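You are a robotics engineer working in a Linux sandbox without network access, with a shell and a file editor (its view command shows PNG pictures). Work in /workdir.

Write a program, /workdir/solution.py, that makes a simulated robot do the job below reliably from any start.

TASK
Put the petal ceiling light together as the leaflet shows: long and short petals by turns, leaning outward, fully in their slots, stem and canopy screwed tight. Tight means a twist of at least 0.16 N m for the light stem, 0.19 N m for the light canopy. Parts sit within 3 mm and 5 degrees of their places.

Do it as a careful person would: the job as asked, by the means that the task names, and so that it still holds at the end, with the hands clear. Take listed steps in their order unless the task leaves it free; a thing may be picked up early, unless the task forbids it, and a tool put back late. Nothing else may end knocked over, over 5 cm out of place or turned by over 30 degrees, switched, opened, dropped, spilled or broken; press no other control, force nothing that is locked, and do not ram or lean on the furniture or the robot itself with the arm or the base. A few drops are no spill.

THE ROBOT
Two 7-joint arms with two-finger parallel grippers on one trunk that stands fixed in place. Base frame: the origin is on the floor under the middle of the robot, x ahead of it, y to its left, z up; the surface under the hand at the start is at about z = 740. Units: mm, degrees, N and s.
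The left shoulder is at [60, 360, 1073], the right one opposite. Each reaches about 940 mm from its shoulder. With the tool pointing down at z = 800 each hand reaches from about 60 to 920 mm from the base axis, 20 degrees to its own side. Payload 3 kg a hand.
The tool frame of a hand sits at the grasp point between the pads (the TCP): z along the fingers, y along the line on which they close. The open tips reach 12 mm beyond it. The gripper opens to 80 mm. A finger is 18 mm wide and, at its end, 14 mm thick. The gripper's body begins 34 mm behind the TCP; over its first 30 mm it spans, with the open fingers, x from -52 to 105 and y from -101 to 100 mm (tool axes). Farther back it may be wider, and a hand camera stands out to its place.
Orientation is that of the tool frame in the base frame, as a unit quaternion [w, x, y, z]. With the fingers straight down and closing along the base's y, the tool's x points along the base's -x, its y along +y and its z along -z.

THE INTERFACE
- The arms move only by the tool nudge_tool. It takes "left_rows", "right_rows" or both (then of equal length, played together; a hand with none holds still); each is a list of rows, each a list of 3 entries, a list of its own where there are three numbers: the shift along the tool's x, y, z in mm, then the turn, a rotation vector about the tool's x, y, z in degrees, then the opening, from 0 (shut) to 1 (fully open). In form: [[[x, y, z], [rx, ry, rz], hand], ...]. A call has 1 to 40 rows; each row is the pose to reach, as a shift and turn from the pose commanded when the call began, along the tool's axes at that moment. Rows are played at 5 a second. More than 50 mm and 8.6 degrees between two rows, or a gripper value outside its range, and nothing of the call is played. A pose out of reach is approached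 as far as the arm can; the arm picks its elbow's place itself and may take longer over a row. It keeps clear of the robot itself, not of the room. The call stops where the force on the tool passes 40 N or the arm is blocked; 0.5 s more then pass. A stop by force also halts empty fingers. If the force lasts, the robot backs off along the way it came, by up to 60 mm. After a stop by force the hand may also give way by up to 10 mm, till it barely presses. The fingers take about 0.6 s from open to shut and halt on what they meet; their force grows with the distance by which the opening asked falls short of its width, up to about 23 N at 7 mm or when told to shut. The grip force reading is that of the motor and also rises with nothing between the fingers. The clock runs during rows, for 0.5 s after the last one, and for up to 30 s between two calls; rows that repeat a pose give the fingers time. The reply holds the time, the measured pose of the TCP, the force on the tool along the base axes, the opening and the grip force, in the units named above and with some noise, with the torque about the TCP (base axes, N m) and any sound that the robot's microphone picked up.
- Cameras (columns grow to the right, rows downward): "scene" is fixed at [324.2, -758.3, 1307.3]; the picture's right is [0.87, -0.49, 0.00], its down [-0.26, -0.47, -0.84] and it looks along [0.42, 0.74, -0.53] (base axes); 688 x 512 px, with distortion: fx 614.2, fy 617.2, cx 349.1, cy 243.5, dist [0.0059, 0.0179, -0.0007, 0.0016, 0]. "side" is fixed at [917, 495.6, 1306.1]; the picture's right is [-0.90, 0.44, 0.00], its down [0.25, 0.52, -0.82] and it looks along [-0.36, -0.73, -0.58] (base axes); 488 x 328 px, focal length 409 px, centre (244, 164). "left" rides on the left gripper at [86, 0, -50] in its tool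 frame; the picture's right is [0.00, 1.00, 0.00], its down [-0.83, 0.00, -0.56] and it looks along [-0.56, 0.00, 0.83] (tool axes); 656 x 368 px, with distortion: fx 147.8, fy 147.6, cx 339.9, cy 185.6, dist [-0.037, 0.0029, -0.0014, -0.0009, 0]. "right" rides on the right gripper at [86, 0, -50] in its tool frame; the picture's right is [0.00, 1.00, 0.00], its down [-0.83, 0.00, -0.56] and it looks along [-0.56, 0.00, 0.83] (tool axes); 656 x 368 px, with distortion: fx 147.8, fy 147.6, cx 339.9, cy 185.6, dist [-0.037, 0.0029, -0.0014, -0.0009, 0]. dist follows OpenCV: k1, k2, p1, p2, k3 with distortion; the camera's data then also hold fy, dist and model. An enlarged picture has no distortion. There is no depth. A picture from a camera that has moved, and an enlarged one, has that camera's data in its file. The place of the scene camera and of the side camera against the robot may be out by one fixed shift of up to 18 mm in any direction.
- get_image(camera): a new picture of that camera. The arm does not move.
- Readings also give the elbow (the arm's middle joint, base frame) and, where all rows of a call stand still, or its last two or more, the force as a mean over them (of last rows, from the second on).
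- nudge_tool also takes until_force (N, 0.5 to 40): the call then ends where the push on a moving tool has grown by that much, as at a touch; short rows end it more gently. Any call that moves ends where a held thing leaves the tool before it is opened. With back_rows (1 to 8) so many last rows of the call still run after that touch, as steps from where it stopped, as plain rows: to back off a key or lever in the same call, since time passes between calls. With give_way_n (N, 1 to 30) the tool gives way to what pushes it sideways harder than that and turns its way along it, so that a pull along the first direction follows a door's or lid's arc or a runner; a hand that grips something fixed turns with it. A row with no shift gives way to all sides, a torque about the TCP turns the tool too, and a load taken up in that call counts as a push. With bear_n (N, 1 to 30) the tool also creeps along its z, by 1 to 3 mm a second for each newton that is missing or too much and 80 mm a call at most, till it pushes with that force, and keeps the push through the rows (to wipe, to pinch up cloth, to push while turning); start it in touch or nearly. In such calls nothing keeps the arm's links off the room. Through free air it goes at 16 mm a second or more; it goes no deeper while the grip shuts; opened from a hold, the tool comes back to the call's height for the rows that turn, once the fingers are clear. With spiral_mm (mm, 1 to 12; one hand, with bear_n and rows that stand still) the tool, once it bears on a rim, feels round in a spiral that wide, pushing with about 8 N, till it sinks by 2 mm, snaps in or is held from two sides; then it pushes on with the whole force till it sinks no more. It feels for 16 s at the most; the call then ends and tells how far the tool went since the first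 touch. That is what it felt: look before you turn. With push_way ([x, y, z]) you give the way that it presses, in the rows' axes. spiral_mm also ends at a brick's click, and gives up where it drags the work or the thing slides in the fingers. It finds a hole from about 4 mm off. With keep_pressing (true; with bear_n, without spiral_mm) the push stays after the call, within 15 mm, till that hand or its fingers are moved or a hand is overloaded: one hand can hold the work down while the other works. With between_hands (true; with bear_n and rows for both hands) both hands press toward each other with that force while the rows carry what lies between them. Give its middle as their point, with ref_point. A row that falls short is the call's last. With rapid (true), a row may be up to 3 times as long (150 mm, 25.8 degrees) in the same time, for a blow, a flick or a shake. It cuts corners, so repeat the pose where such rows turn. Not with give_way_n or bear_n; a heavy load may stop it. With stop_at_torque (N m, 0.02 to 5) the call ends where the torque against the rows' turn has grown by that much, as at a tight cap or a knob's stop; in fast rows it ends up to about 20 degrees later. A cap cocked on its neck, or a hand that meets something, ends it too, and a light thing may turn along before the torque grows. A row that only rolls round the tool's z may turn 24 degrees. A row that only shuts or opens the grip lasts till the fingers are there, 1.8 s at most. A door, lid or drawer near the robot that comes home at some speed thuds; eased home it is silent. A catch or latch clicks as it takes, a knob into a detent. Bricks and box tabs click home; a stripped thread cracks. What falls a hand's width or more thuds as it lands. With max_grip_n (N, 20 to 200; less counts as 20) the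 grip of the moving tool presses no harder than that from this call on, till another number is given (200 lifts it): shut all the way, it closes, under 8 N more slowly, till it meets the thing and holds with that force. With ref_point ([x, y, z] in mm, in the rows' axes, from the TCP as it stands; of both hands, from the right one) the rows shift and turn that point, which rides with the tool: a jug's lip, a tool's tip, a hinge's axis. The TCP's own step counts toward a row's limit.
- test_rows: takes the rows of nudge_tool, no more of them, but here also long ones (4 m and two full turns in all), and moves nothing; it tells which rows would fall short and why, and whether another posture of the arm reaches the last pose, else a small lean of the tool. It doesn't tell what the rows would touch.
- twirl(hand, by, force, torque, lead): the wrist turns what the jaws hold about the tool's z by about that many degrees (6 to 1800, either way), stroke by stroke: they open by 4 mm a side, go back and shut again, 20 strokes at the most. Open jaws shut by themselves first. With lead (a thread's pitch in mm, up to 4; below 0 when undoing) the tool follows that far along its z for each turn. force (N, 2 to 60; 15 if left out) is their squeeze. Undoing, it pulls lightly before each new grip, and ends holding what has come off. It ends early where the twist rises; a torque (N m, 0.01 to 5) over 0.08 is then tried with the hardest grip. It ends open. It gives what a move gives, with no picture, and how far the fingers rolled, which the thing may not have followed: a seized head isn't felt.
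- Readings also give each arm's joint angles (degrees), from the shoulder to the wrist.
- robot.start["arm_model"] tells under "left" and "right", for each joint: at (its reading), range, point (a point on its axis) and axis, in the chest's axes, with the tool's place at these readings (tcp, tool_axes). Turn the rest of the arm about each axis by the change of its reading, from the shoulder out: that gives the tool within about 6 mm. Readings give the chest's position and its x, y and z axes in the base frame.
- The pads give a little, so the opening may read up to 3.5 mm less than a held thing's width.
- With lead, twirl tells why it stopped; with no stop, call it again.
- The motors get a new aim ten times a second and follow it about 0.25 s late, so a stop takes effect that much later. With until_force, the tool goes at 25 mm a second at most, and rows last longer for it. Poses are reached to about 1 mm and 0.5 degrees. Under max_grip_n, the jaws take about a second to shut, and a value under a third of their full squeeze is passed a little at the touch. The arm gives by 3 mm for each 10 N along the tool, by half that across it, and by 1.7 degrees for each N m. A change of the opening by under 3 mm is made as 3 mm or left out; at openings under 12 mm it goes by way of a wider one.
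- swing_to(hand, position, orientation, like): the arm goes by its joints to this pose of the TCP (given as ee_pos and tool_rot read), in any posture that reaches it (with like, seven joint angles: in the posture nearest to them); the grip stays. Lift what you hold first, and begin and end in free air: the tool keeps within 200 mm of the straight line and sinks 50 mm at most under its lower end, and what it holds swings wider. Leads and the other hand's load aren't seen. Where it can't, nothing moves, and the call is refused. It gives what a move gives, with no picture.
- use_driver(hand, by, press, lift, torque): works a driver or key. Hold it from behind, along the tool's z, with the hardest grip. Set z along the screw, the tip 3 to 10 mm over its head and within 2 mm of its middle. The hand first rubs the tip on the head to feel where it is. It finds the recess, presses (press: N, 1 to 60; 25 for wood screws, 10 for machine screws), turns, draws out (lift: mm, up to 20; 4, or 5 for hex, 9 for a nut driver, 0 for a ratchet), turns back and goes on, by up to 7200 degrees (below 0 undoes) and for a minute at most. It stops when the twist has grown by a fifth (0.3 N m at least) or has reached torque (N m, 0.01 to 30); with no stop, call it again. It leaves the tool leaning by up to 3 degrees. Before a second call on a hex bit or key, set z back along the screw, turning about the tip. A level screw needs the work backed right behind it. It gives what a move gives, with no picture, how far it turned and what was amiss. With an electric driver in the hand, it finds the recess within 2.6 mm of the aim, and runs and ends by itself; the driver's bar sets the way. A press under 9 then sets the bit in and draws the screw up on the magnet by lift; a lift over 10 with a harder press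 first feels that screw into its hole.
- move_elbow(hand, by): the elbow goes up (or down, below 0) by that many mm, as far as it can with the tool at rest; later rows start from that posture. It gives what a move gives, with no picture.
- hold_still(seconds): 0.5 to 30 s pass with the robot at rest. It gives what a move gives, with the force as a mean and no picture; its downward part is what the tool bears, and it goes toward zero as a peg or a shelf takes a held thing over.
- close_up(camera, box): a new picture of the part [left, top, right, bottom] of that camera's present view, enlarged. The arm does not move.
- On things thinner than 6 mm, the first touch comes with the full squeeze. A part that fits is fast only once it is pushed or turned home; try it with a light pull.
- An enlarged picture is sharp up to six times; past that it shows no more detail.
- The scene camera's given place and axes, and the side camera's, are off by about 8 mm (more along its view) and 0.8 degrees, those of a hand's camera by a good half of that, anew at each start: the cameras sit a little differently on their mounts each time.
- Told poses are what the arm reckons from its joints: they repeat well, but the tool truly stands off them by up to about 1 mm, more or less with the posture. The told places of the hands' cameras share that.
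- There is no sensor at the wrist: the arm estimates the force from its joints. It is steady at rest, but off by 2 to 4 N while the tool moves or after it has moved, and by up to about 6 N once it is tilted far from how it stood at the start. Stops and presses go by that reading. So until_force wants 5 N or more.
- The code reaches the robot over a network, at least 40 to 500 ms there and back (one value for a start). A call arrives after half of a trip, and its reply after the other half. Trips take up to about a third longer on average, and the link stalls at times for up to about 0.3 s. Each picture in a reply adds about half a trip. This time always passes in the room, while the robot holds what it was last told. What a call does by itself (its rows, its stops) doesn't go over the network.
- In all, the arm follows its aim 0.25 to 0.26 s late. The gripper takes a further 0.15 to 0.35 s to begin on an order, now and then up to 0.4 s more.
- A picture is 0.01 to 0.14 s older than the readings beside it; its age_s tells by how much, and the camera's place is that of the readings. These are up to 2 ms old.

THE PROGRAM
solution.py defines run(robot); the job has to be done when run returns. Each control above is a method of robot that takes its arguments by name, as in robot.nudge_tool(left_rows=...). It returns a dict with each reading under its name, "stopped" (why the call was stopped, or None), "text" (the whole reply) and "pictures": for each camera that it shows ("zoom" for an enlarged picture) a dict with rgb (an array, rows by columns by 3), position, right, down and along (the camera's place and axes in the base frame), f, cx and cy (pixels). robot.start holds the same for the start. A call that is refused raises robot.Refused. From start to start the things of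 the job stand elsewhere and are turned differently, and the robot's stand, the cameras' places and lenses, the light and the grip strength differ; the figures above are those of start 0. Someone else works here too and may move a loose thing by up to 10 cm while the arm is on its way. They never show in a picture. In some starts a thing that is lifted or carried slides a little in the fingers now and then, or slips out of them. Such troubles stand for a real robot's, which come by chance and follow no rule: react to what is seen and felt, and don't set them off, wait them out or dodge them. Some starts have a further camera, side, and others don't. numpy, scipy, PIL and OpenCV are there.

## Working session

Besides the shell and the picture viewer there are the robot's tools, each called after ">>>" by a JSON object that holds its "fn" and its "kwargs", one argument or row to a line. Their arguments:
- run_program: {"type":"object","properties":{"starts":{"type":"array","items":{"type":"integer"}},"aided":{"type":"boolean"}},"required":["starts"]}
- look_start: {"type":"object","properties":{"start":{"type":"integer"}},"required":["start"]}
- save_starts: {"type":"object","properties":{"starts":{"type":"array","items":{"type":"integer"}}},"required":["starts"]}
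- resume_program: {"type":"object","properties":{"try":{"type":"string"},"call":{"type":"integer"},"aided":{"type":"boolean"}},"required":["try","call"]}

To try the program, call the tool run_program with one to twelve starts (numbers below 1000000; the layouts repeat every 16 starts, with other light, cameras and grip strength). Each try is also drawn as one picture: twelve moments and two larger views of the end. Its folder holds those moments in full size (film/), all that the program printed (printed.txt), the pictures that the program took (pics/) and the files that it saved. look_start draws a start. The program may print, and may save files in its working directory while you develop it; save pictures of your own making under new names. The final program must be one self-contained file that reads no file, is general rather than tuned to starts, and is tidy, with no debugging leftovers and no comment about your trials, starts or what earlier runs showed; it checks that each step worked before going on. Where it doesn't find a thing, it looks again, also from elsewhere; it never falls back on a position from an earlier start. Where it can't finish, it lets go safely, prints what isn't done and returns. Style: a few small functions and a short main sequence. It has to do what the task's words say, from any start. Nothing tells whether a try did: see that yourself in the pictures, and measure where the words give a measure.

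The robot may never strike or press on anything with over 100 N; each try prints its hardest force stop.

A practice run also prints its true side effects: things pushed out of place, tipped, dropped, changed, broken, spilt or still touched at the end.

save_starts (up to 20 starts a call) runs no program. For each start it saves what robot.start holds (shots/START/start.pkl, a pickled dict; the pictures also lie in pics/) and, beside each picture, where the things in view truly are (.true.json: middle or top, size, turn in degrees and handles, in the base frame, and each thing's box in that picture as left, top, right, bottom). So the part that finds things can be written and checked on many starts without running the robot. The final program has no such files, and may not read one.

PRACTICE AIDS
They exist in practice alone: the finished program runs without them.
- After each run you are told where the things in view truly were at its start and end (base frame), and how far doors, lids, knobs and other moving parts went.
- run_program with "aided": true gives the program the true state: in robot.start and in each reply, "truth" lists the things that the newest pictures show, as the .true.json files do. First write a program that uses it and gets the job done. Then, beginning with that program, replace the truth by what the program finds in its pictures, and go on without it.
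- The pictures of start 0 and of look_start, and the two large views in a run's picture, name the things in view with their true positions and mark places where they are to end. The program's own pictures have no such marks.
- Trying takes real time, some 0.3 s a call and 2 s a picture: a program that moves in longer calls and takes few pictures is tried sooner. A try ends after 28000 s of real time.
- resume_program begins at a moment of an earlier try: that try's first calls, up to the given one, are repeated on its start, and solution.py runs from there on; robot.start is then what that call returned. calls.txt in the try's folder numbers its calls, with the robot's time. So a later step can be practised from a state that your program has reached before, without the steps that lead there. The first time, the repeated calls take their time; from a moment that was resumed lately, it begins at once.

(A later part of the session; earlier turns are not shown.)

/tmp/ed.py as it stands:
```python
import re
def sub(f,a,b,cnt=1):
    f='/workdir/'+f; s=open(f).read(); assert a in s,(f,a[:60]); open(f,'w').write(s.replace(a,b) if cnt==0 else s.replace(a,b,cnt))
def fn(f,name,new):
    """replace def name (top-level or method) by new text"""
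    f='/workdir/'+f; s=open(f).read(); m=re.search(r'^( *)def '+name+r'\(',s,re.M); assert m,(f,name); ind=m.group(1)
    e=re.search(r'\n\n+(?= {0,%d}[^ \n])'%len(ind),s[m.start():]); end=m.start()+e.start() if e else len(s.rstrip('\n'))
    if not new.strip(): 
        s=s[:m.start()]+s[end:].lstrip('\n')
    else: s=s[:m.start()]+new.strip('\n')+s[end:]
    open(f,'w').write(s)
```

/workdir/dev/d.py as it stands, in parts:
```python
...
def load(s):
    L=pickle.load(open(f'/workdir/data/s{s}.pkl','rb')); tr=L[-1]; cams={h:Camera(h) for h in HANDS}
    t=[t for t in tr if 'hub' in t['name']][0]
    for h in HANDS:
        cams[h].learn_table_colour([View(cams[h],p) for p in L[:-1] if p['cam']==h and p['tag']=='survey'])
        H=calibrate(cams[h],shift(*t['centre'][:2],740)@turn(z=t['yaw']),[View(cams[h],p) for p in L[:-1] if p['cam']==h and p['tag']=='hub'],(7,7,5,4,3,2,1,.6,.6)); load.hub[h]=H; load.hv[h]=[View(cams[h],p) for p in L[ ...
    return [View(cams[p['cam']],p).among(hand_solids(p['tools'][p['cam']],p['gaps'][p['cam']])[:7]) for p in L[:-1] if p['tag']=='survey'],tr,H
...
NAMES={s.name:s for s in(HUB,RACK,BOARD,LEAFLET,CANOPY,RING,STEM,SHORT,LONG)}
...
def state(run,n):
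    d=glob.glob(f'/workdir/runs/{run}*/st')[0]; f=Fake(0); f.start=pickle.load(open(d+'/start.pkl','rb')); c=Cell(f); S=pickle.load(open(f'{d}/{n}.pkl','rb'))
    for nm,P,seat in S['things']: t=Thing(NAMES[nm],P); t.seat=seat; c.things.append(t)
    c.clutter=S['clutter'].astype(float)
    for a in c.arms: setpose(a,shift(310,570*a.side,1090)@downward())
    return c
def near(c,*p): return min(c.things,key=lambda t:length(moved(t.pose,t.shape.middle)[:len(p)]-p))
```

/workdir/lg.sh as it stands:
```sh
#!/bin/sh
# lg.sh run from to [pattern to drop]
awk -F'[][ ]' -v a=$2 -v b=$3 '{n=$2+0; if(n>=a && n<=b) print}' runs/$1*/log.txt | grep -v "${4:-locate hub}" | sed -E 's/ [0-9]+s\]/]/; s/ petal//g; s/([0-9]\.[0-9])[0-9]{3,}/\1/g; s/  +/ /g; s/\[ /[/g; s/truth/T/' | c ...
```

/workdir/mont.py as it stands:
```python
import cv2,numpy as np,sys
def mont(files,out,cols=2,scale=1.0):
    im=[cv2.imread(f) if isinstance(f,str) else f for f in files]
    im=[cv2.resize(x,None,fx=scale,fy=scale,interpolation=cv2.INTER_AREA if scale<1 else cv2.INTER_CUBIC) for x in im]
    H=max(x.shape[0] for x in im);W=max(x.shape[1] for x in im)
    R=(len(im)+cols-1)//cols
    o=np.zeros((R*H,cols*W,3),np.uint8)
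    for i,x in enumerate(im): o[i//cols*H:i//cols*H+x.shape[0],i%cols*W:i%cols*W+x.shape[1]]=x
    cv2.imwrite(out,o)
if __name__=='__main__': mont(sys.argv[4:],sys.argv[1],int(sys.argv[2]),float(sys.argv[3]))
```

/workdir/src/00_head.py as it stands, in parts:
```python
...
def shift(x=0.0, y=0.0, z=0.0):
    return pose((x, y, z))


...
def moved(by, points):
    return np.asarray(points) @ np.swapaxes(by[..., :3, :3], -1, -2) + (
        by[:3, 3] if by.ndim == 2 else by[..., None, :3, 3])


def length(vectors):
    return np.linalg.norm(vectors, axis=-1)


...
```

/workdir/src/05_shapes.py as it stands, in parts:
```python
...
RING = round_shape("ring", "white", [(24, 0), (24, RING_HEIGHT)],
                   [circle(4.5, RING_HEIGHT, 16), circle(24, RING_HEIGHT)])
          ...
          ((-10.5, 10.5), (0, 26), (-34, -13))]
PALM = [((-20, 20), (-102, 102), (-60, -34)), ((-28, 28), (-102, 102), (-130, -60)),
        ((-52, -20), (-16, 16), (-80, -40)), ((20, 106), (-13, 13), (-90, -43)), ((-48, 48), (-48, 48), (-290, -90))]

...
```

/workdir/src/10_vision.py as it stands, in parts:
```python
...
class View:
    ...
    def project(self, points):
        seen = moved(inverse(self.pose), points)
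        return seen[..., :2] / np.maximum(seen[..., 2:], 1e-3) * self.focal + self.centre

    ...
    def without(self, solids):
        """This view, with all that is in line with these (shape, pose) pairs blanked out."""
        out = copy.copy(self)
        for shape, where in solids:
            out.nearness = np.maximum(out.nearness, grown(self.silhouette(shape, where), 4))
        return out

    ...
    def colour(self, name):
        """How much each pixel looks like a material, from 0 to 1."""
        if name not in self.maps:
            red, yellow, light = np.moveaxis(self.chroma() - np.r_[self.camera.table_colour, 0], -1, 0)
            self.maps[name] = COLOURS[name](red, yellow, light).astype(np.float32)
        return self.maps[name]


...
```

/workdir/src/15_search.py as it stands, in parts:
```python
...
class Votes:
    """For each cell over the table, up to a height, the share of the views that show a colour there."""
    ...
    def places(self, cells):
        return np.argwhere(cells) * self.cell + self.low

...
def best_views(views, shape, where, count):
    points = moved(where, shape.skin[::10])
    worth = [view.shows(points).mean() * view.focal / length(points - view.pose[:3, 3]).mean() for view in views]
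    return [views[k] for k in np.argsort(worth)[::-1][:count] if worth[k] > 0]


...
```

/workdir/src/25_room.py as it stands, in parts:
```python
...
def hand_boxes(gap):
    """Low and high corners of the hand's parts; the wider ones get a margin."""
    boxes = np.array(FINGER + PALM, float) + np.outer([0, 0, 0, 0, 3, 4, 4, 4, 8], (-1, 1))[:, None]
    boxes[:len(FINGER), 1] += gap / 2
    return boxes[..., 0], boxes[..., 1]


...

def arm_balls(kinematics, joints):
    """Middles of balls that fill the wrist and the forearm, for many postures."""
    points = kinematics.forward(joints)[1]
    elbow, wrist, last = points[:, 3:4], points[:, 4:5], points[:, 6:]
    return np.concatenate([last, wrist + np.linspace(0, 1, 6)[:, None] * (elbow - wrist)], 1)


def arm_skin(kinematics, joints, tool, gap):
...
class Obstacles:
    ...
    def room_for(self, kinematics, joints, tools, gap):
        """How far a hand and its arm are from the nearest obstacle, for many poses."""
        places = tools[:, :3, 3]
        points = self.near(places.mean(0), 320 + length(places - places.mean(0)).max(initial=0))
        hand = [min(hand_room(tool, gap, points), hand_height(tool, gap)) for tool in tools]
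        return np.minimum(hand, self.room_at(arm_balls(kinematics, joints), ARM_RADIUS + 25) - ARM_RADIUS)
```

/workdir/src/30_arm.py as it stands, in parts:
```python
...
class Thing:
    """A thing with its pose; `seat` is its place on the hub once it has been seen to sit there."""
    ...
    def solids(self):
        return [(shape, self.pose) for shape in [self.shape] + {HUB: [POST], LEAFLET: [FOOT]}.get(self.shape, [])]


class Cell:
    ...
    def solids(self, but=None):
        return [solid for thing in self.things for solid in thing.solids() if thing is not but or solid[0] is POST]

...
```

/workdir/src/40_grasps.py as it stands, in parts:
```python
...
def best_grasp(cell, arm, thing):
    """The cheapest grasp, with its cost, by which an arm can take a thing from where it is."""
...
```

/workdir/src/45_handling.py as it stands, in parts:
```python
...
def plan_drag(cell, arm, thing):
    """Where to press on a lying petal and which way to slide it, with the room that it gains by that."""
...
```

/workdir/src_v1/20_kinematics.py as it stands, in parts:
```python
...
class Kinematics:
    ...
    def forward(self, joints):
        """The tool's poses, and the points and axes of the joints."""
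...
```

```bash
cd /workdir/dev; python3 - <<'E'
from ed import *
fn('src/25_room.py','arm_balls','''
def arm_balls(kinematics, joints):
    """Middles of balls that fill the wrist and the forearm, for many postures."""
    tools, points, _ = kinematics.forward(joints)
    elbow, wrist, last = points[:, 3:4], points[:, 4:5], moved(tools, [(0, 0, -207)])
    return np.concatenate([last, wrist + np.linspace(0, 1, 6)[:, None] * (elbow - wrist)], 1)
''')
sub('src/05_shapes.py','((-28, 28), (-102, 102), (-130, -60))','((-28, 28), (-102, 102), (-160, -60))')
sub('src/05_shapes.py','(-290, -90))]','(-290, -98))]')
sub('src/25_room.py','[0, 0, 0, 0, 3, 4, 4, 4, 8]','[0, 0, 0, 0, 3, 4, 4, 4, 4]')
sub('src/25_room.py','''        places = tools[:, :3, 3]
        points = self.near(places.mean(0), 320 + length(places - places.mean(0)).max(initial=0))''','''        places = tools[:, :3, 3]
        points = self.near(places[0], 320 + length(places - places[0]).max()) if len(tools) else None''')
E
cat > t11.py <<'E'
from d import *
c=state('017',976); t=near(c,677,-79,757)
for a in c.arms:
    t0=time.time(); r=plan_drag(c,a,t); print(a.name,r[0],r[2],r[1] is not None and r[1][:3,2:].T,time.time()-t0); print(best_grasp(c,a,t)[0])
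E
python3 t11.py; cat t8.py
```

```text
right 0 None False 6.499850749969482
inf
left 3.5054860155810075 [21.65 12.5   0.  ] [[ -0.07  -0.25  -0.97]
 [711.16 -65.33 758.86]] 6.346223831176758
inf
exec(open('/workdir/dev/d.py').read())
t=time.time(); print([ (len(grasps_of(s)),sum(g.final for g in grasps_of(s))) for s in PARTS],time.time()-t)
for lay in map(int,sys.argv[1:]):
    c=fake(lay); t=time.time(); out=[]
    sc={s.name[0]+a.name[0]:''.join('x' if np.isinf(v) else str(min(9,int(v))) for v in seat_costs(c,a,c.of(s)[0],[g.tool for g in grasps_of(s) if g.final]).min(0)) for s in PETALS for a in c.arms}
    for shape in PARTS:
        while c.of(shape):
            R=[(*best_grasp(c,a,th),th,a) for th in c.of(shape) for a in c.arms]; cost,g,th,a=min(R,key=lambda r:r[0])
            m=moved(th.pose,shape.middle).round().astype(int)
            if g is None: out.append(f'!!!NONE {shape.name} {m}')
            elif cost>7.5 or (shape not in PETALS and not g.final): out.append(f'{shape.name[:2]}{m[:2]} {a.name[0]} {cost:.1f} {gdesc(g,th.pose)}')
            c.things.remove(th)
    print(lay,f'{time.time()-t:.0f}s',len(c.clutter),sc,'\n   ','; '.join(out),flush=True)
```

>>> {"fn": "run_program", "kwargs": {
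  "starts": [32,33,34,35,38],
  "aided": true
}}

```text
start 32: the program ran to its end; ended at 1484 s after 621 calls; force stops 1, the hardest at 52 N; side effects: none; picture: runs/018_start32/film.png
truly, at the start (base frame, mm): ceiling light hub middle [644.0, -115.0, 772.0], turned 76.0 degrees; long brass petal middle [551.0, -275.0, 746.0], turned -162.0 degrees; long brass petal middle [579.0, -434.0, 813.0], turned -83.0 degrees; long brass petal middle [721.0, -270.0, 746.0], turned 125.0 degrees; long brass petal middle [702.0, -419.0, 813.0], turned -83.0 degrees; long brass petal middle [763.0, -412.0, 813.0], turned -83.0 degrees; short copper petal middle [798.0, 116.0, 751.0], turned 39.0 degrees; short copper petal middle [747.0, 22.0, 797.0], turned 90.0 degrees; short copper petal middle [702.0, 172.0, 746.0], turned -155.0 degrees; short copper petal middle [655.0, 120.0, 746.0], turned 151.0 degrees; short copper petal middle [503.0, -10.0, 746.0], turned -78.0 degrees; opal light ring middle [482.0, -194.0, 755.0], turned 76.0 degrees; light stem middle [790.0, -180.0, 817.0], turned 90.0 degrees; light canopy middle [790.0, -260.0, 766.0], turned 90.0 degrees; miniature lamp middle [635.0, 175.0, 757.0], turned -94.0 degrees; miniature plant middle [700.0, 200.0, 764.0], turned -89.0 degrees
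truly, at the end (base frame, mm): ceiling light hub middle [644.0, -115.0, 772.0], turned 76.0 degrees; long brass petal middle [551.0, -275.0, 746.0], turned -162.0 degrees; long brass petal middle [579.0, -434.0, 813.0], turned -83.0 degrees; long brass petal middle [721.0, -270.0, 746.0], turned 125.0 degrees; long brass petal middle [702.0, -419.0, 813.0], turned -83.0 degrees; long brass petal middle [763.0, -412.0, 813.0], turned -83.0 degrees; short copper petal middle [798.0, 116.0, 751.0], turned 39.0 degrees; short copper petal middle [619.0, -54.0, 801.0], turned 112.0 degrees; short copper petal middle [627.0, -179.0, 801.0], turned -104.0 degrees; short copper petal middle [695.0, -73.0, 801.0], turned 40.0 degrees; short copper petal middle [578.0, -120.0, 801.0], turned -176.0 degrees; opal light ring middle [643.0, -115.0, 781.0], turned 56.0 degrees; light stem middle [790.0, -180.0, 817.0], turned 90.0 degrees; light canopy middle [790.0, -260.0, 766.0], turned 90.0 degrees; miniature plant middle [700.0, 200.0, 764.0], turned -89.0 degrees; miniature armchair middle [779.0, 186.0, 764.0], turned -97.0 degrees
 'too many'

calls 621 t1484 cpu307 mem489 [1, 4, 0, 0, 0] ['170:the left arm was stopped: stopped in row 6 (left hand): the ', '290:the right arm was stopped: stopped in row 1 (right hand): th', '469:the short petal cannot be got at', '520:the short petal cannot be got at', '571:the short petal cannot be got at', '621:the short petal cannot be got at']

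start 33: the program ran to its end; ended at 1598 s after 688 calls; force stops 0; side effects: light petal03 is still touched; picture: runs/018_start33/film.png
truly, at the start (base frame, mm): ceiling light hub middle [597.0, -24.0, 772.0], turned -98.0 degrees; long brass petal middle [519.0, -331.0, 746.0], turned 97.0 degrees; long brass petal middle [673.0, -198.0, 767.0], turned -171.0 degrees; long brass petal middle [735.0, -292.0, 813.0], turned -90.0 degrees; long brass petal middle [797.0, -292.0, 813.0], turned -90.0 degrees; long brass petal middle [782.0, -443.0, 746.0], turned 56.0 degrees; short copper petal middle [803.0, 180.0, 797.0], turned 98.0 degrees; short copper petal middle [742.0, 171.0, 797.0], turned 98.0 degrees; short copper petal middle [681.0, 162.0, 797.0], turned 98.0 degrees; short copper petal middle [740.0, 41.0, 748.0], turned 120.0 degrees; short copper petal middle [552.0, 163.0, 773.0], turned -54.0 degrees; opal light ring middle [733.0, -103.0, 755.0], turned -4.0 degrees; light stem middle [840.0, -80.0, 817.0], turned 90.0 degrees; light canopy middle [840.0, -160.0, 766.0], turned 90.0 degrees; copper petal block middle [680.0, 164.0, 751.0], turned 98.0 degrees; brass petal block middle [735.0, -285.0, 751.0], turned -90.0 degrees
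truly, at the end (base frame, mm): ceiling light hub middle [597.0, -24.0, 772.0], turned -98.0 degrees; long brass petal middle [519.0, -331.0, 746.0], turned 97.0 degrees; long brass petal middle [673.0, -198.0, 767.0], turned -171.0 degrees; long brass petal middle [561.0, 43.0, 818.0], turned 118.0 degrees; long brass petal middle [558.0, 198.0, 899.0], turned -122.0 degrees; long brass petal middle [782.0, -443.0, 746.0], turned 56.0 degrees; short copper petal middle [552.0, -72.0, 801.0], turned -134.0 degrees; short copper petal middle [538.0, 5.0, 801.0], turned 154.0 degrees; short copper petal middle [607.0, 41.0, 801.0], turned 82.0 degrees; short copper petal middle [662.0, -12.0, 801.0], turned 10.0 degrees; short copper petal middle [628.0, -83.0, 801.0], turned -62.0 degrees; opal light ring middle [597.0, -23.0, 781.0], turned 94.0 degrees; light stem middle [840.0, -80.0, 817.0], turned 90.0 degrees; light canopy middle [840.0, -160.0, 766.0], turned 90.0 degrees; miniature lamp middle [685.0, 275.0, 757.0], turned -94.0 degrees; copper petal block middle [680.0, 164.0, 751.0], turned 98.0 degrees
 'too many'

calls 688 t1598 cpu324 mem438 [1, 5, 1, 0, 0] ['426:the long petal is not seen in the right hand', '453:the long petal is not seen in the right hand', '560:the long petal is not seen in the right hand', '597:the long petal is not seen in the right hand', '647:the long petal is not seen in the left hand', '688:the right arm falls short']

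start 34: the program ran to its end; ended at 1677 s after 850 calls; force stops 2, the hardest at 40 N; side effects: light petal04 is still touched; picture: runs/018_start34/film.png
truly, at the start (base frame, mm): ceiling light hub middle [590.0, -123.0, 772.0], turned 21.0 degrees; long brass petal middle [460.0, -277.0, 756.0], turned 115.0 degrees; long brass petal middle [599.0, -461.0, 748.0], turned -135.0 degrees; long brass petal middle [706.0, -303.0, 746.0], turned -172.0 degrees; long brass petal middle [775.0, -396.0, 813.0], turned -85.0 degrees; long brass petal middle [837.0, -390.0, 813.0], turned -85.0 degrees; short copper petal middle [779.0, 24.0, 797.0], turned 85.0 degrees; short copper petal middle [690.0, -103.0, 746.0], turned -67.0 degrees; short copper petal middle [656.0, 35.0, 797.0], turned 85.0 degrees; short copper petal middle [594.0, 40.0, 797.0], turned 85.0 degrees; short copper petal middle [478.0, 72.0, 746.0], turned -106.0 degrees; opal light ring middle [833.0, -111.0, 763.0], turned 92.0 degrees; light stem middle [836.0, -191.0, 817.0], turned 92.0 degrees; light canopy middle [840.0, -258.0, 766.0], turned -156.0 degrees; miniature yellow cushion middle [615.0, 275.0, 753.0], turned -91.0 degrees; miniature lamp middle [685.0, 175.0, 757.0], turned -94.0 degrees
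truly, at the end (base frame, mm): ceiling light hub middle [590.0, -123.0, 772.0], turned 21.0 degrees; long brass petal middle [542.0, -63.0, 818.0], turned 129.0 degrees; long brass petal middle [598.0, -460.0, 748.0], turned -137.0 degrees; long brass petal middle [631.0, -59.0, 818.0], turned 57.0 degrees; long brass petal middle [664.0, -142.0, 818.0], turned -15.0 degrees; long brass petal middle [575.0, 81.0, 871.0], turned 9.0 degrees; short copper petal middle [652.0, -99.0, 801.0], turned 21.0 degrees; short copper petal middle [632.0, -174.0, 801.0], turned -51.0 degrees; short copper petal middle [526.0, -106.0, 801.0], turned 165.0 degrees; short copper petal middle [587.0, -57.0, 801.0], turned 93.0 degrees; short copper petal middle [554.0, -178.0, 801.0], turned -123.0 degrees; opal light ring middle [590.0, -123.0, 781.0], turned -95.0 degrees; light stem middle [836.0, -191.0, 817.0], turned 92.0 degrees; light canopy middle [840.0, -258.0, 766.0], turned -156.0 degrees; miniature lamp middle [685.0, 175.0, 757.0], turned -94.0 degrees; copper petal block middle [656.0, 37.0, 751.0], turned 85.0 degrees
 'too many'

calls 850 t1677 cpu412 mem458 [1, 5, 3, 0, 0] ['91:the right arm was stopped: stopped in row 5 (right hand): th', '513:the long petal is not seen in the right hand', '528:the long petal is not where it was', '725:the long petal is not where it was', '782:the long petal is not where it was', '850:the long petal is not seen in the left hand']

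start 35: the program ran to its end; ended at 2017 s after 819 calls; force stops 0; side effects: none; picture: runs/018_start35/film.png
truly, at the start (base frame, mm): ceiling light hub middle [688.0, -16.0, 772.0], turned -91.0 degrees; long brass petal middle [548.0, -193.0, 746.0], turned 83.0 degrees; long brass petal middle [668.0, -166.0, 746.0], turned 10.0 degrees; long brass petal middle [711.0, -274.0, 813.0], turned -88.0 degrees; long brass petal middle [773.0, -271.0, 813.0], turned -88.0 degrees; long brass petal middle [835.0, -269.0, 813.0], turned -88.0 degrees; short copper petal middle [807.0, 230.0, 773.0], turned -120.0 degrees; short copper petal middle [735.0, 75.0, 748.0], turned -36.0 degrees; short copper petal middle [717.0, 216.0, 797.0], turned 84.0 degrees; short copper petal middle [655.0, 222.0, 797.0], turned 84.0 degrees; short copper petal middle [591.0, 283.0, 751.0], turned 52.0 degrees; opal light ring middle [575.0, 44.0, 755.0], turned 65.0 degrees; light stem middle [840.0, -30.0, 817.0], turned 90.0 degrees; light canopy middle [821.0, -122.0, 766.0], turned -135.0 degrees; brass petal block middle [711.0, -266.0, 751.0], turned -88.0 degrees; miniature lamp middle [685.0, 325.0, 757.0], turned -94.0 degrees
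truly, at the end (base frame, mm): ceiling light hub middle [688.0, -16.0, 772.0], turned -91.0 degrees; long brass petal middle [548.0, -193.0, 746.0], turned 83.0 degrees; long brass petal middle [616.0, 9.0, 818.0], turned 161.0 degrees; long brass petal middle [643.0, -77.0, 818.0], turned -127.0 degrees; long brass petal middle [399.0, -119.0, 756.0], turned -174.0 degrees; long brass petal middle [413.0, -278.0, 748.0], turned 20.0 degrees; short copper petal middle [625.0, -35.0, 801.0], turned -163.0 degrees; short copper petal middle [751.0, -36.0, 801.0], turned -19.0 degrees; short copper petal middle [650.0, 38.0, 801.0], turned 125.0 degrees; short copper petal middle [728.0, 37.0, 801.0], turned 53.0 degrees; short copper petal middle [688.0, -82.0, 801.0], turned -91.0 degrees; opal light ring middle [688.0, -15.0, 781.0], turned -148.0 degrees; light stem middle [840.0, -30.0, 817.0], turned 90.0 degrees; light canopy middle [821.0, -122.0, 766.0], turned -135.0 degrees; brass petal block middle [711.0, -266.0, 751.0], turned -88.0 degrees
 'too many'

calls 819 t2016 cpu402 mem475 [1, 5, 2, 0, 0] ['289:the right arm has no clear way', '517:the short petal is not seen in the right hand', '675:the long petal is not seen in the right hand', '701:the long petal is not seen in the right hand', '737:the long petal is not seen in the right hand', '819:the long petal is not where it was']

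start 38: the program ran to its end; ended at 693 s after 350 calls; force stops 0; side effects: none; picture: runs/018_start38/film.png
truly, at the start (base frame, mm): ceiling light hub middle [361.0, -302.0, 772.0], turned -71.0 degrees; long brass petal middle [472.0, -326.0, 753.0], turned -107.0 degrees; long brass petal middle [515.0, -266.0, 813.0], turned -75.0 degrees; long brass petal middle [575.0, -251.0, 813.0], turned -75.0 degrees; long brass petal middle [635.0, -432.0, 746.0], turned -50.0 degrees; long brass petal middle [695.0, -220.0, 813.0], turned -75.0 degrees; short copper petal middle [735.0, 119.0, 797.0], turned 93.0 degrees; short copper petal middle [673.0, 115.0, 797.0], turned 93.0 degrees; short copper petal middle [611.0, 111.0, 797.0], turned 93.0 degrees; short copper petal middle [549.0, 108.0, 797.0], turned 93.0 degrees; short copper petal middle [547.0, -37.0, 746.0], turned -24.0 degrees; opal light ring middle [690.0, -14.0, 755.0], turned 144.0 degrees; light stem middle [785.0, -102.0, 817.0], turned 91.0 degrees; light canopy middle [797.0, -175.0, 766.0], turned -174.0 degrees; brass petal block middle [573.0, -243.0, 751.0], turned -75.0 degrees; copper petal block middle [611.0, 114.0, 751.0], turned 93.0 degrees
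truly, at the end (base frame, mm): ceiling light hub middle [361.0, -302.0, 772.0], turned -71.0 degrees; long brass petal middle [472.0, -326.0, 753.0], turned -107.0 degrees; long brass petal middle [515.0, -266.0, 813.0], turned -75.0 degrees; long brass petal middle [575.0, -251.0, 813.0], turned -75.0 degrees; long brass petal middle [635.0, -432.0, 746.0], turned -50.0 degrees; long brass petal middle [695.0, -220.0, 813.0], turned -75.0 degrees; short copper petal middle [735.0, 119.0, 797.0], turned 93.0 degrees; short copper petal middle [673.0, 115.0, 797.0], turned 93.0 degrees; short copper petal middle [611.0, 111.0, 797.0], turned 93.0 degrees; short copper petal middle [549.0, 108.0, 797.0], turned 93.0 degrees; short copper petal middle [547.0, -37.0, 746.0], turned -24.0 degrees; opal light ring middle [690.0, -14.0, 755.0], turned 144.0 degrees; light stem middle [785.0, -102.0, 817.0], turned 91.0 degrees; light canopy middle [797.0, -175.0, 766.0], turned -174.0 degrees; miniature orange cushion middle [555.0, 450.0, 753.0], turned -92.0 degrees
 'too many'

calls 350 t693 cpu88 mem777 [0, 0, 0, 0, 0] ['60:the right arm has no clear way', '118:the right arm has no clear way', '176:the right arm has no clear way', '234:the right arm has no clear way', '292:the right arm has no clear way', '350:the right arm has no clear way']
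```

```bash
cd /workdir; awk 'NR%5==2' v/mon.txt | cut -c1-100; for s in 32 33 34 35 38; do echo == $s; grep -B2 TROUBLE runs/018_start$s/log.txt | grep -v "^--\|^ *File\|^  " | sed -E 's/ [0-9]+s\]/]/; s/ petal//g; s/([0-9]\.[0-9])[0-9]{3,}/\1/g; s/  +/ /g; s/\[ /[/g; s/truth/T/; s/stopped in row//' | cut -c1-210 | grep -v "INSTALL\|plan_drag" | head -$([ $s = 38 ] && echo 3 || echo 17); done
```

```text
19:04:46 322 0.31
19:07:16 1559 3.01 4/0 3/0 277/26 4/0 3/0 309/17 4/0 3/0 350/32 4/0 3/0 275/26 4/0 3/0 275/24
19:09:47 1942 3.05 4/0 3/0 324/30 4/0 3/0 522/18 4/0 3/0 335/35 4/0 3/0 329/32 4/0 3/0 331/37
19:12:17 2184 1.92 4/0 3/0 324/29 4/0 3/0 729/18 4/0 3/0 385/34 4/0 3/0 329/29 4/0 3/0 331/33
19:14:47 1489 1.15 4/0 3/0 295/29 4/0 3/0 385/32 4/0 3/0 329/25 4/0 3/0 331/28
19:17:18 1567 1.05 4/0 3/0 313/28 4/0 3/0 385/29 4/0 3/0 380/24 4/0 3/0 331/27
19:19:48 1579 1.62 4/0 3/0 313/26 4/0 3/0 388/28 4/0 3/0 395/24 4/0 3/0 334/26
19:22:19 1676 1.57 4/0 3/0 379/25 4/0 3/0 407/28 4/0 3/0 395/26 4/0 3/0 334/24
19:24:49 1345 1.26 4/0 3/0 407/26 4/0 3/0 395/25 4/0 3/0 334/24
19:27:19 1324 0.89 4/0 3/0 380/27 4/0 3/0 397/24 4/0 3/0 334/24
19:29:49 690 0.54 4/0 3/0 397/24
19:32:20 691 0.22 4/0 3/0 397/23
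19:34:50 357 0.23
19:37:20 310 0.03
== 32
[168] closed left 12.3 [1.7, -1.6, -1.3]
[170] stop nudge_tool ['left_rows']  6 (left hand): the held thing left the tool; the commanded pose is now the measured one
[170] TROUBLE Lost the left arm was stopped:  6 (left hand): the held thing left the tool; the commanded pose is now the measured one @ install mount bring pick move follow
[287] locate short[654 119 746] [-0.2 0.2 0.2 0. 0.1 -0.1] s1.00 T[0.7 0.5 -0.3]
[290] stop nudge_tool ['right_rows']  1 (right hand): the force on the tool passed its limit at 52 N (the readings are from after the
[290] TROUBLE Lost the right arm was stopped:  1 (right hand): the force on the tool passed its limit at 52 N (the readings are from after the stop); the commanded pose is now the measured one @ install mount b
[468] locate short[798 116 751] [-0.4 -0.2 -0.2 0.1 -0.7 -0.2] s0.97 T[0.5 0.3 0.2]
[469] TROUBLE Lost the short cannot be got at @ _run_code install drag_clear drag
[519] locate short[797 115 751] [-0.7 0.1 -0.3 0.1 -0.4 -0.1] s0.95 T[0.8 0.5 -0.2]
[520] TROUBLE Lost the short cannot be got at @ _run_code install drag_clear drag
[570] locate short[797 115 751] [-0.9 -0.1 -0.2 -0.1 -0.3 -0.3] s0.96 T[0.8 0.6 -0.4]
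[571] TROUBLE Lost the short cannot be got at @ _run_code install drag_clear drag
[620] locate short[797 116 751] [-0.1 -0.2 -0.2 -0.2 -0.7 -0.4] s0.95 T[0.6 0.3 0.2]
[621] TROUBLE Lost the short cannot be got at @ _run_code install drag_clear drag
== 33
[424] locate hub[597 -23 757] [-0.2 -0. -0. -0. 0. -0.1] s0.77 T[0.4 -0.9 14.9]
[426] held right 0 False [0. 0. -0. 0. 0. 0.] s0.50 gap2.6 T[1.1 -1. 0.1]
[426] TROUBLE Trouble the long is not seen in the right hand @ install mount bring insert line_up
[451] locate hub[596 -23 757] [-0.4 0. -0. -0. 0. -0. ] s0.75 T[0.7 -0.8 14.9]
[453] held right 0 False [-0. 0. 0. -0. 0. 0.] s0.50 gap2.6 T[0.2 -1.6 0.7]
[453] TROUBLE Trouble the long is not seen in the right hand @ install mount bring insert line_up
[558] held right 3 True [-0. 0. 0.7 -0.1 -0.1 -0.1] s0.56 gap12.5 T[1.4 0.2 -0.5]
[560] held right 3 False [0. -0. -0. 0. 0. -0.] s0.43 gap12.5 T[1.5 -0. -0.5]
[560] TROUBLE Trouble the long is not seen in the right hand @ install mount bring hand_over
[595] held right 2 True [-39.5 -4.1 11.6 1.7 -32.9 -9.2] s0.60 gap12.5 T[1.6 -0.5 0.2]
[597] held right 3 False [0. -0. -0. -0. -0. -0.] s0.51 gap12.5 T[1.8 -0.6 0.1]
[597] TROUBLE Trouble the long is not seen in the right hand @ install mount bring hand_over
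[645] locate hub[596 -25 757] [-0.2 -0.9 0. -0. 0. 0.5] s0.84 T[0.8 0.5 14.9]
[647] held left 0 False [-0. 0. 0. 0. 0. -0.] s0.27 gap2.6 T[-0.4 1.1 -1.2]
[647] TROUBLE Trouble the long is not seen in the left hand @ install mount bring insert line_up
[676] meet Fw2/22@107 tilt28 c0.6 [594.1 233.6 866.2] giver [-0.1 -0.4 -0.9] taker [-0. 0.5 -0.9]
[680] held left 0 False [-0. 0. 0. -0. 0. -0.] s0.30 gap12.5 T[0.5 -0.7 -0. ]
== 34
[89] closed right 45.8 [-1.2, 1.0, 1.4]
[91] stop nudge_tool ['right_rows']  5 (right hand): the held thing left the tool; the commanded pose is now the measured one
[91] TROUBLE Lost the right arm was stopped:  5 (right hand): the held thing left the tool; the commanded pose is now the measured one @ install mount bring pick move follow
[511] locate hub[591 -123 757] [-0.2 0.1 -0. 0. -0. -0.2] s0.75 T[-1.2 -0. 15. ]
[513] held right 0 False [0. -0. -0. -0. -0. 0.] s0.51 gap2.7 T[-0.2 0.6 -0.1]
[513] TROUBLE Trouble the long is not seen in the right hand @ install mount bring insert line_up
[523] chose mount long[400 -440 763] right
[528] TROUBLE Lost the long is not where it was @ install mount examine locate
[718] touch left [0.1 0.3 -24.1] [-1.8, 1.2, -1.6]
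[719] stop nudge_tool ['right_rows']  18 (right hand): the force on the tool passed its limit at 40 N (the readings are from after th
[725] TROUBLE Lost the long is not where it was @ install drag_clear examine locate
[775] touch left [-0.1 -0.2 -24.2] [0.3, -1.3, -2.1]
[776] stop nudge_tool ['right_rows']  17 (right hand): the force on the tool passed its limit at 40 N (the readings are from after th
[782] TROUBLE Lost the long is not where it was @ install drag_clear examine locate
[844] held left 0 False [0. 0. -0. -0. 0. -0.] s0.50 gap2.3 T[16.6 -15.9 -26.8]
[850] held left 2 False [0. -0. 0. 0. 0. -0.] s0.32 gap2.3 T[16.7 -16. -26.6]
[850] TROUBLE Trouble the long is not seen in the left hand @ install mount bring hand_over
== 35
[283] held left 0 False [-0. 0. 0. 0. -0. -0.] s0.12 gap2.8 T[-1.3 4.9 1.6]
[289] held left 2 True [0.4 4.1 -2.8 -24.6 -0.7 -29. ] s0.90 gap2.8 T[0.9 0.3 0.3]
[289] TROUBLE Lost the right arm has no clear way @ install mount bring hand_over travel
[511] held right 0 True [-0.8 0.7 0.5 3.9 -7.1 11.8] s0.62 gap12.2 T[3.6 4.2 6.3]
[517] held right 2 False [0. -0. 0. 0. 0. 0.] s0.47 gap12.2 T[3.3 4.8 6.6]
[517] TROUBLE Trouble the short is not seen in the right hand @ install mount bring hand_over
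[673] locate hub[687 -16 757] [-0. 0.2 0. 0. -0. 0. ] s0.83 T[1. -0.4 14.9]
[675] held right 0 False [0. 0. 0. 0. -0. 0.] s0.37 gap2.8 T[1.3 -0.2 0.4]
[675] TROUBLE Trouble the long is not seen in the right hand @ install mount bring insert line_up
[699] locate hub[687 -16 757] [0. -0.2 -0. -0. -0. -0. ] s0.77 T[0.9 -0.2 14.9]
[701] held right 0 False [-0. 0. -0. -0. -0. -0.] s0.43 gap2.8 T[0.9 0.3 0.1]
[701] TROUBLE Trouble the long is not seen in the right hand @ install mount bring insert line_up
[735] held right 3 True [-0.1 -0.1 0.4 -0.2 -0. -0.4] s0.58 gap12.2 T[0. -0.1 0.4]
[737] held right 3 False [0. -0. -0. -0. -0. -0.] s0.52 gap12.2 T[0. 0.1 0.5]
[737] TROUBLE Trouble the long is not seen in the right hand @ install mount bring hand_over
[812] chose mount long[400 -300 765] right
[819] TROUBLE Lost the long is not where it was @ install mount examine locate
== 38
[57] camera left [5.77, -4.43, 6.82, 0.27, 0.4, 0.36] [361.3 -301.3 740. 0. -0. 0.6] T[-0.3 -0.7 15. ]
[60] TROUBLE Lost the right arm has no clear way @ take_stock take_stock learn_camera travel
[115] camera left [6.06, -4.45, 6.9, 0.29, 0.37, 0.27] [361.3 -301.4 740. 0. -0. 0.6] T[-0.3 -0.6 15. ]
```

```bash
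cd /workdir; python3 - <<'E'
import cv2,glob
from mont import mont
def g(s,n,w=640):
    im=cv2.imread(glob.glob(f'runs/018_start{s}/o/{n:04d}_*')[0]); im=im[:,-int(im.shape[1]/max(1,round(im.shape[1]/650))):]; k=min(480/im.shape[1],1); return cv2.resize(im,None,fx=k,fy=k,interpolation=cv2.INTER_AREA)
mont([g(33,425),g(33,560),g(33,646),g(34,512),g(35,674),g(35,737),g(35,517),g(34,850)],'v/a.png',4,1)
E
./lg.sh 018_start32 160 170; ./lg.sh 018_start32 283 291;  ./lg.sh 018_start34 84 91; ./lg.sh 018_start34 710 720
```

```text
[160] locate short[502 -9 746] [0.4 -0. -0.9 0.4 0.1 0.7] s1.00 T[0.6 -0.7 -0.4]
[160] grasp w13/25@-15 tilt0 c4.5 4.8
[163] locate short[502 -9 746] [0. -0. 0. -0. 0.1 -0.1] s0.98 T[0.6 -0.7 -0.4]
[167] touch left [-0.3 0.8 0.1] [1.3, -1.5, -0.7]
[168] closed left 12.3 [1.7, -1.6, -1.3]
[170] stop nudge_tool ['left_rows'] stopped in row 6 (left hand): the held thing left the tool; the commanded pose is now the measured 
[170] TROUBLE Lost the left arm was stopped: stopped in row 6 (left hand): the held thing left the tool; the commanded pose is now the 
[283] locate short[654 119 747] [0.4 -0.3 -0.1 -0.1 0.4 -0.3] s1.00 T[0.8 0.7 -0.5]
[283] grasp w39/51@49 tilt15 c4.3 4.8
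[287] locate short[654 119 746] [-0.2 0.2 0.2 0. 0.1 -0.1] s1.00 T[0.7 0.5 -0.3]
[290] stop nudge_tool ['right_rows'] stopped in row 1 (right hand): the force on the tool passed its limit at 52 N (the readings are fr
[290] TROUBLE Lost the right arm was stopped: stopped in row 1 (right hand): the force on the tool passed its limit at 52 N (the readin
[84] locate ring[834 -112 763] [-0.4 0.2 0.3 0. 0.2 -1.6] s0.81 T[-1. 0.8 0.4]
[88] touch left [-0.3 -0.4 -0.2] [-1.3, 1.0, 1.3]
[89] closed right 45.8 [-1.2, 1.0, 1.4]
[91] stop nudge_tool ['right_rows'] stopped in row 5 (right hand): the held thing left the tool; the commanded pose is now the measured
[91] TROUBLE Lost the right arm was stopped: stopped in row 5 (right hand): the held thing left the tool; the commanded pose is now the
[91] set_down ring[834 -112 824]
[711] locate long[601 -461 748] [1.6 0.9 -2.1 -4. 1.5 -4.3] s0.90 T[-1.6 0.2 0.3]
[712] plan_drag right long[601 -461 748] 37 [-0. -70. 0.] [[0. -0. -1. ]
[718] touch left [0.1 0.3 -24.1] [-1.8, 1.2, -1.6]
[719] stop nudge_tool ['right_rows'] stopped in row 18 (right hand): the force on the tool passed its limit at 40 N (the readings are f
```

View /workdir/v/a.png

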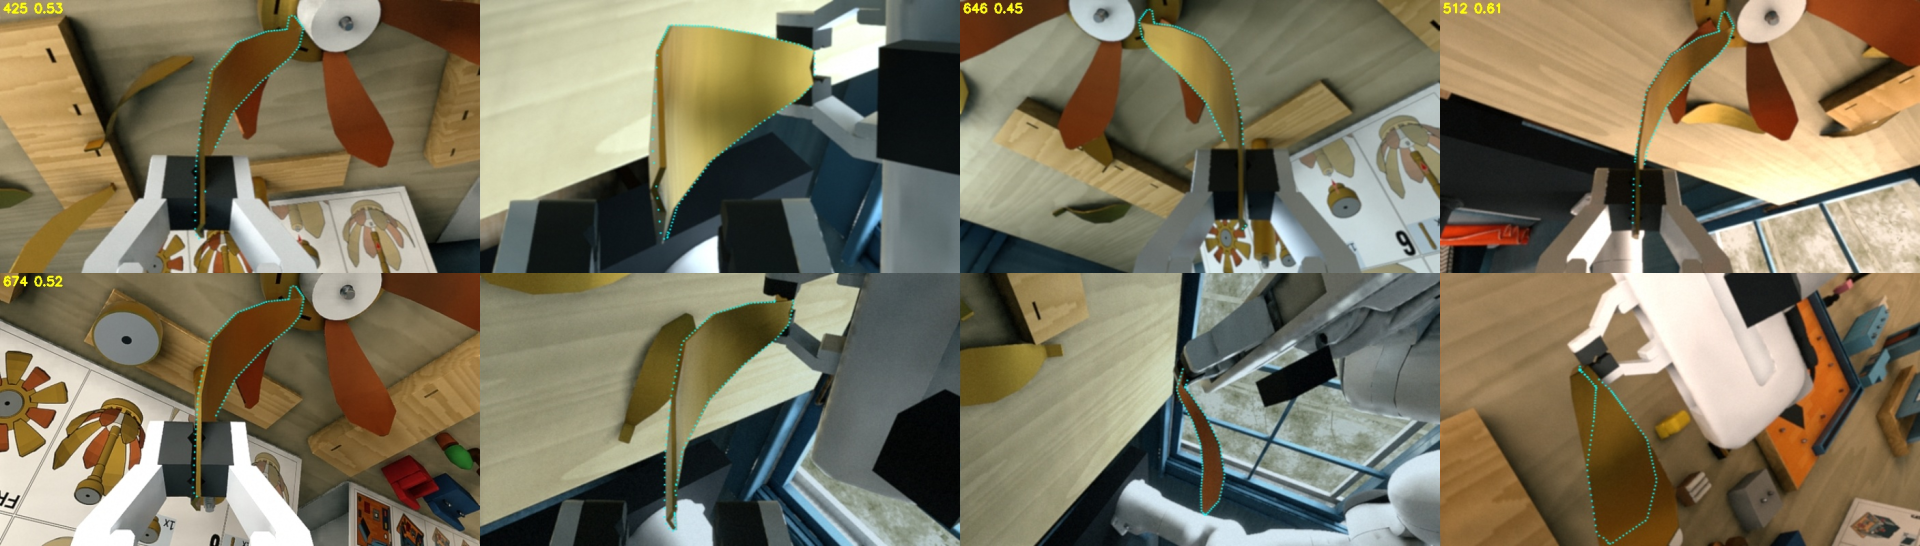

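```bash
cd /workdir; cat dev/map.py | head -30; python3 mont.py v/a.png 1 0.75 runs/018_start32/o/0287_sh.jpg runs/018_start32/o/0468_sh.jpg runs/018_start34/o/0711_lo.jpg runs/018_start34/o/0725_lo.jpg; ./lg.sh 018_start34 826 850
```

```text
exec(open('/workdir/dev/d.py').read())
def hmap(c,extra=None):
    im=np.full((760,1300,3),255,np.uint8)
    def dots(P,col,r):
        P=P[np.argsort(P[:,2])]
        for x,y,z in P:
            k=1-min(1,(z-740)/150)*.8; u,v=int(700-y),int(1050-x); cv2.rectangle(im,(u-r,v-r),(u+r,v+r),[int(k*q) for q in col],-1)
    dots(c.clutter,(200,200,255),2)
    for t in c.things: dots(skin_of(t.solids()),(255,220,150) if t.shape not in PARTS else (60,255,60),1)
    return im
if __name__=='__main__': mont([cv2.resize(hmap(fake(int(l))),None,fx=.55,fy=.55,interpolation=cv2.INTER_AREA) for l in sys.argv[1:]],'v/map.png',2)
[829] locate long[413 -418 748] [-0.2 -0. 0. -0.4 0. -0.9] s0.85 T[0. 0.1 -0.1]
[833] touch left [0.7 -1.1 -0.3] [-1.7, 1.3, 0.4]
[834] closed left 11.6 [-1.7, 1.0, 0.8]
[838] held left 0 True [25.3 11.9 -29.7 -13.6 31.2 -0.8] s0.56 gap2.3 T[12.9 10.7 -26.2]
[838] meet Fw2/22@107 tilt59 c0.0 [530. 120.7 851.6] giver [0. -0.8 -0.6] taker [-0.2 0.8 -0.5]
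[844] held left 0 False [0. 0. -0. -0. 0. -0.] s0.50 gap2.3 T[16.6 -15.9 -26.8]
[850] held left 2 False [0. -0. 0. 0. 0. -0.] s0.32 gap2.3 T[16.7 -16. -26.6]
[850] TROUBLE Trouble the long is not seen in the left hand @ install mount bring hand_over
[850] Traceback (most recent call last):
```

View /workdir/v/a.png

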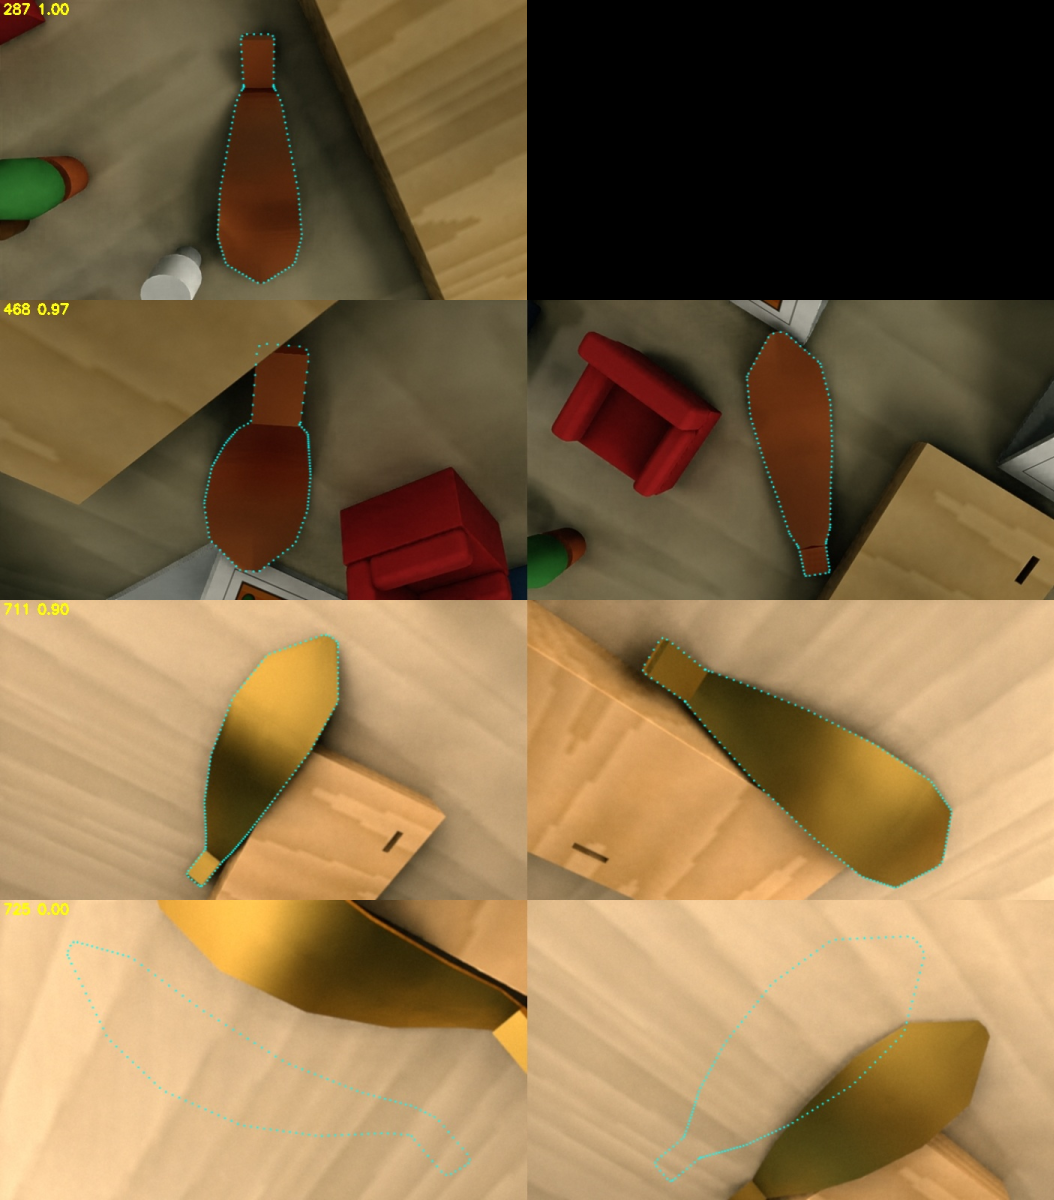

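```bash
cd /workdir/dev; cat t6.py | head -20; python3 - <<'E'
import json,glob,collections
S=collections.defaultdict(list)
for f in glob.glob('/workdir/shots/*/pics/*.true.json'):
    for t in json.load(open(f))['things']:
        if 'petal' not in t['name']: S[t['name']].append((t.get('size'),t.get('centre',t.get('top'))[2]))
for k,v in S.items(): print(k,len(v),v[0])
E
```

```text
exec(open('/workdir/dev/d.py').read())
for s in map(int,sys.argv[1:]):
    V,tr,H=load(s); V0=V; known=[]; print('==',s-16)
    def go(shape,n,z,upright=None,key=None):
        global V
        t=time.time(); W=V if shape.colour not in('white','canopy') else [v.without([k for k in known if k[0] is LEAFLET]) for v in V]
        R=search(shape,W,n,z-740,upright); out=[]
        for P in R:
            c=moved(P,shape.middle); T=[np.array(x['centre']) for x in tr if key and all(k in x['name'] for k in key.split())]
            e=min(length(c-x) for x in T) if T else -1
            out.append(f'{c.round().astype(int)} e{e:.0f}'+(' !!!' if e>5.5 and shape is not RACK else '')); known.append((shape,P))
        print(shape.name,f'{time.time()-t:.0f}s',len(R),'!!!'*(len(R)<n),*out); V=[(v.among if shape.colour=="wood" or shape is LEAFLET else v.without)([(shape,P) for P in R]) for v in V]
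    yaws=[turn(z=a) for a in range(0,180,6)]
    go(HUB,1,780,[turn(z=a) for a in range(0,36,6)]); go(RACK,2,775,yaws,'block'); go(BOARD,1,760,yaws); go(LEAFLET,2,765,[shift(-15)])
    up=[shift(z=z) for z in(0,8,22)]
    go(RING,1,810,up,'ring'); go(STEM,1,900,up,'stem'); go(CANOPY,1,810,up,'canopy'); go(SHORT,5,865,None,'short'); go(LONG,5,895,None,'long')
    C=find_clutter([v.without(known) for v in V0])
    pickle.dump(([(sh.name,P) for sh,P in known],C),open(f'data/k{s}.pkl','wb'))
    V=V0; mont([show(V[i],known)[::-1,::-1] for i in(12,3,13,4)],f'v/k{s}.png',2)
ceiling light hub 64 ([104.0, 104.0, 64.0], 772.0)
opal light ring 64 ([48.0, 48.0, 30.0], 755.0)
light stem 64 ([22.0, 22.0, 138.0], 817.0)
light canopy 64 ([56.0, 56.0, 36.0], 766.0)
miniature lamp 56 ([23.0, 23.0, 35.0], 757.0)
miniature plant 8 ([24.0, 24.0, 48.0], 764.0)
miniature yellow cushion 4 ([27.0, 15.0, 27.0], 753.0)
```

```bash
cd /workdir/dev; cat > t12.py <<'E'
from d import *
from map import hmap
import itertools
def known(lay): return [s for n,P in pickle.load(open(f'/workdir/data/k{lay+16}.pkl','rb'))[0] for s in Thing(NAMES[n],P).solids()]
for lay in (0,5,9):
    V,tr,H=load(lay+16); V=[v.without(known(lay)) for v in V]; vo=Votes(V,[1-v.colour('table') for v in V],200,cell=5)
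    c=[t['centre'] for t in tr if 'lamp' in t['name']]
    if not c: continue
    i,j=np.rint((np.array(c[0][:2])-vo.low[:2])/5).astype(int); print(lay,c[0]); print((vo.share[i,j-4:j+5,:10].T[::-1]*100).astype(int), vo.count[i,j,:10])
    if lay==0:
        ims=[]
        for v in best_views(V,RING,shift(*c[0][:2],740),6):
            u=v.project(np.array(c[0],float)).astype(int); s=np.s_[max(0,u[1]-60):u[1]+60,max(0,u[0]-80):u[0]+80]
            ims.append(np.vstack([v.rgb[s][...,::-1],np.dstack([v.colour('table')[s]*255,v.colour('table')[s]*255,(v.nearness[s]>.5)*255]).astype(np.uint8)]))
        mont(ims,'/workdir/v/a.png',6,1.6)
E
python3 t12.py
```

```text
0 [635.0, 175.0, 757.0]
[[71 63 71 94 75 55 39 13  1]
 [71 94 76 95 95 87 42 13  1]
 [63 94 88 95 96 96 80  1  1]
 [62 95 89 96 97 97 97 11  1]
 [26 95 96 97 97 97 71 22  1]
 [47 35 97 97 97 86 58 37 12]
 [63 21 93 97 91 75 53 39 28]
 [37 43 91 97 81 75 53 36 30]
 [37 63 70 89 80 73 52 37 30]
 [82 63 54 75 80 61 53 28 27]] [11. 11. 11. 11. 10.  9.  8.  7.  5.  5.]
5 [635.0, 275.0, 757.0]
[[33 64 69 56 40 37 22  1  4]
 [52 95 95 96 85 53 30  1  1]
 [74 95 95 96 96 97 44  2  1]
 [64 85 96 96 97 97 88  1  1]
 [69 94 95 96 97 97 76 30  1]
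 [89 71 95 96 97 87 59 30 24]
 [76 48 95 96 97 87 62 39 30]
 [37 82 95 97 97 72 63 39 30]
 [37 37 85 97 94 68 57 40 30]
 [37 37 37 97 91 59 49 39 30]] [10. 10. 10.  9.  9.  8.  8.  7.  7.  7.]
9 [635.0, 375.0, 757.0]
[[29 38 64 80 64 33 17  2  2]
 [37 48 64 91 93 70 23  2  2]
 [37 56 74 96 96 96 67  2  2]
 [37 56 85 96 96 96 96  3  2]
 [13 42 95 96 96 96 96 56  5]
 [13 37 96 96 96 97 83 54 18]
 [ 8 29 96 96 96 93 71 47 32]
 [10 22 94 96 96 93 76 45 42]
 [ 1 13 52 96 94 82 61 42 25]
 [ 1  1 30 96 93 76 52 37 25]] [7. 7. 7. 7. 7. 7. 7. 7. 7. 6.]
```

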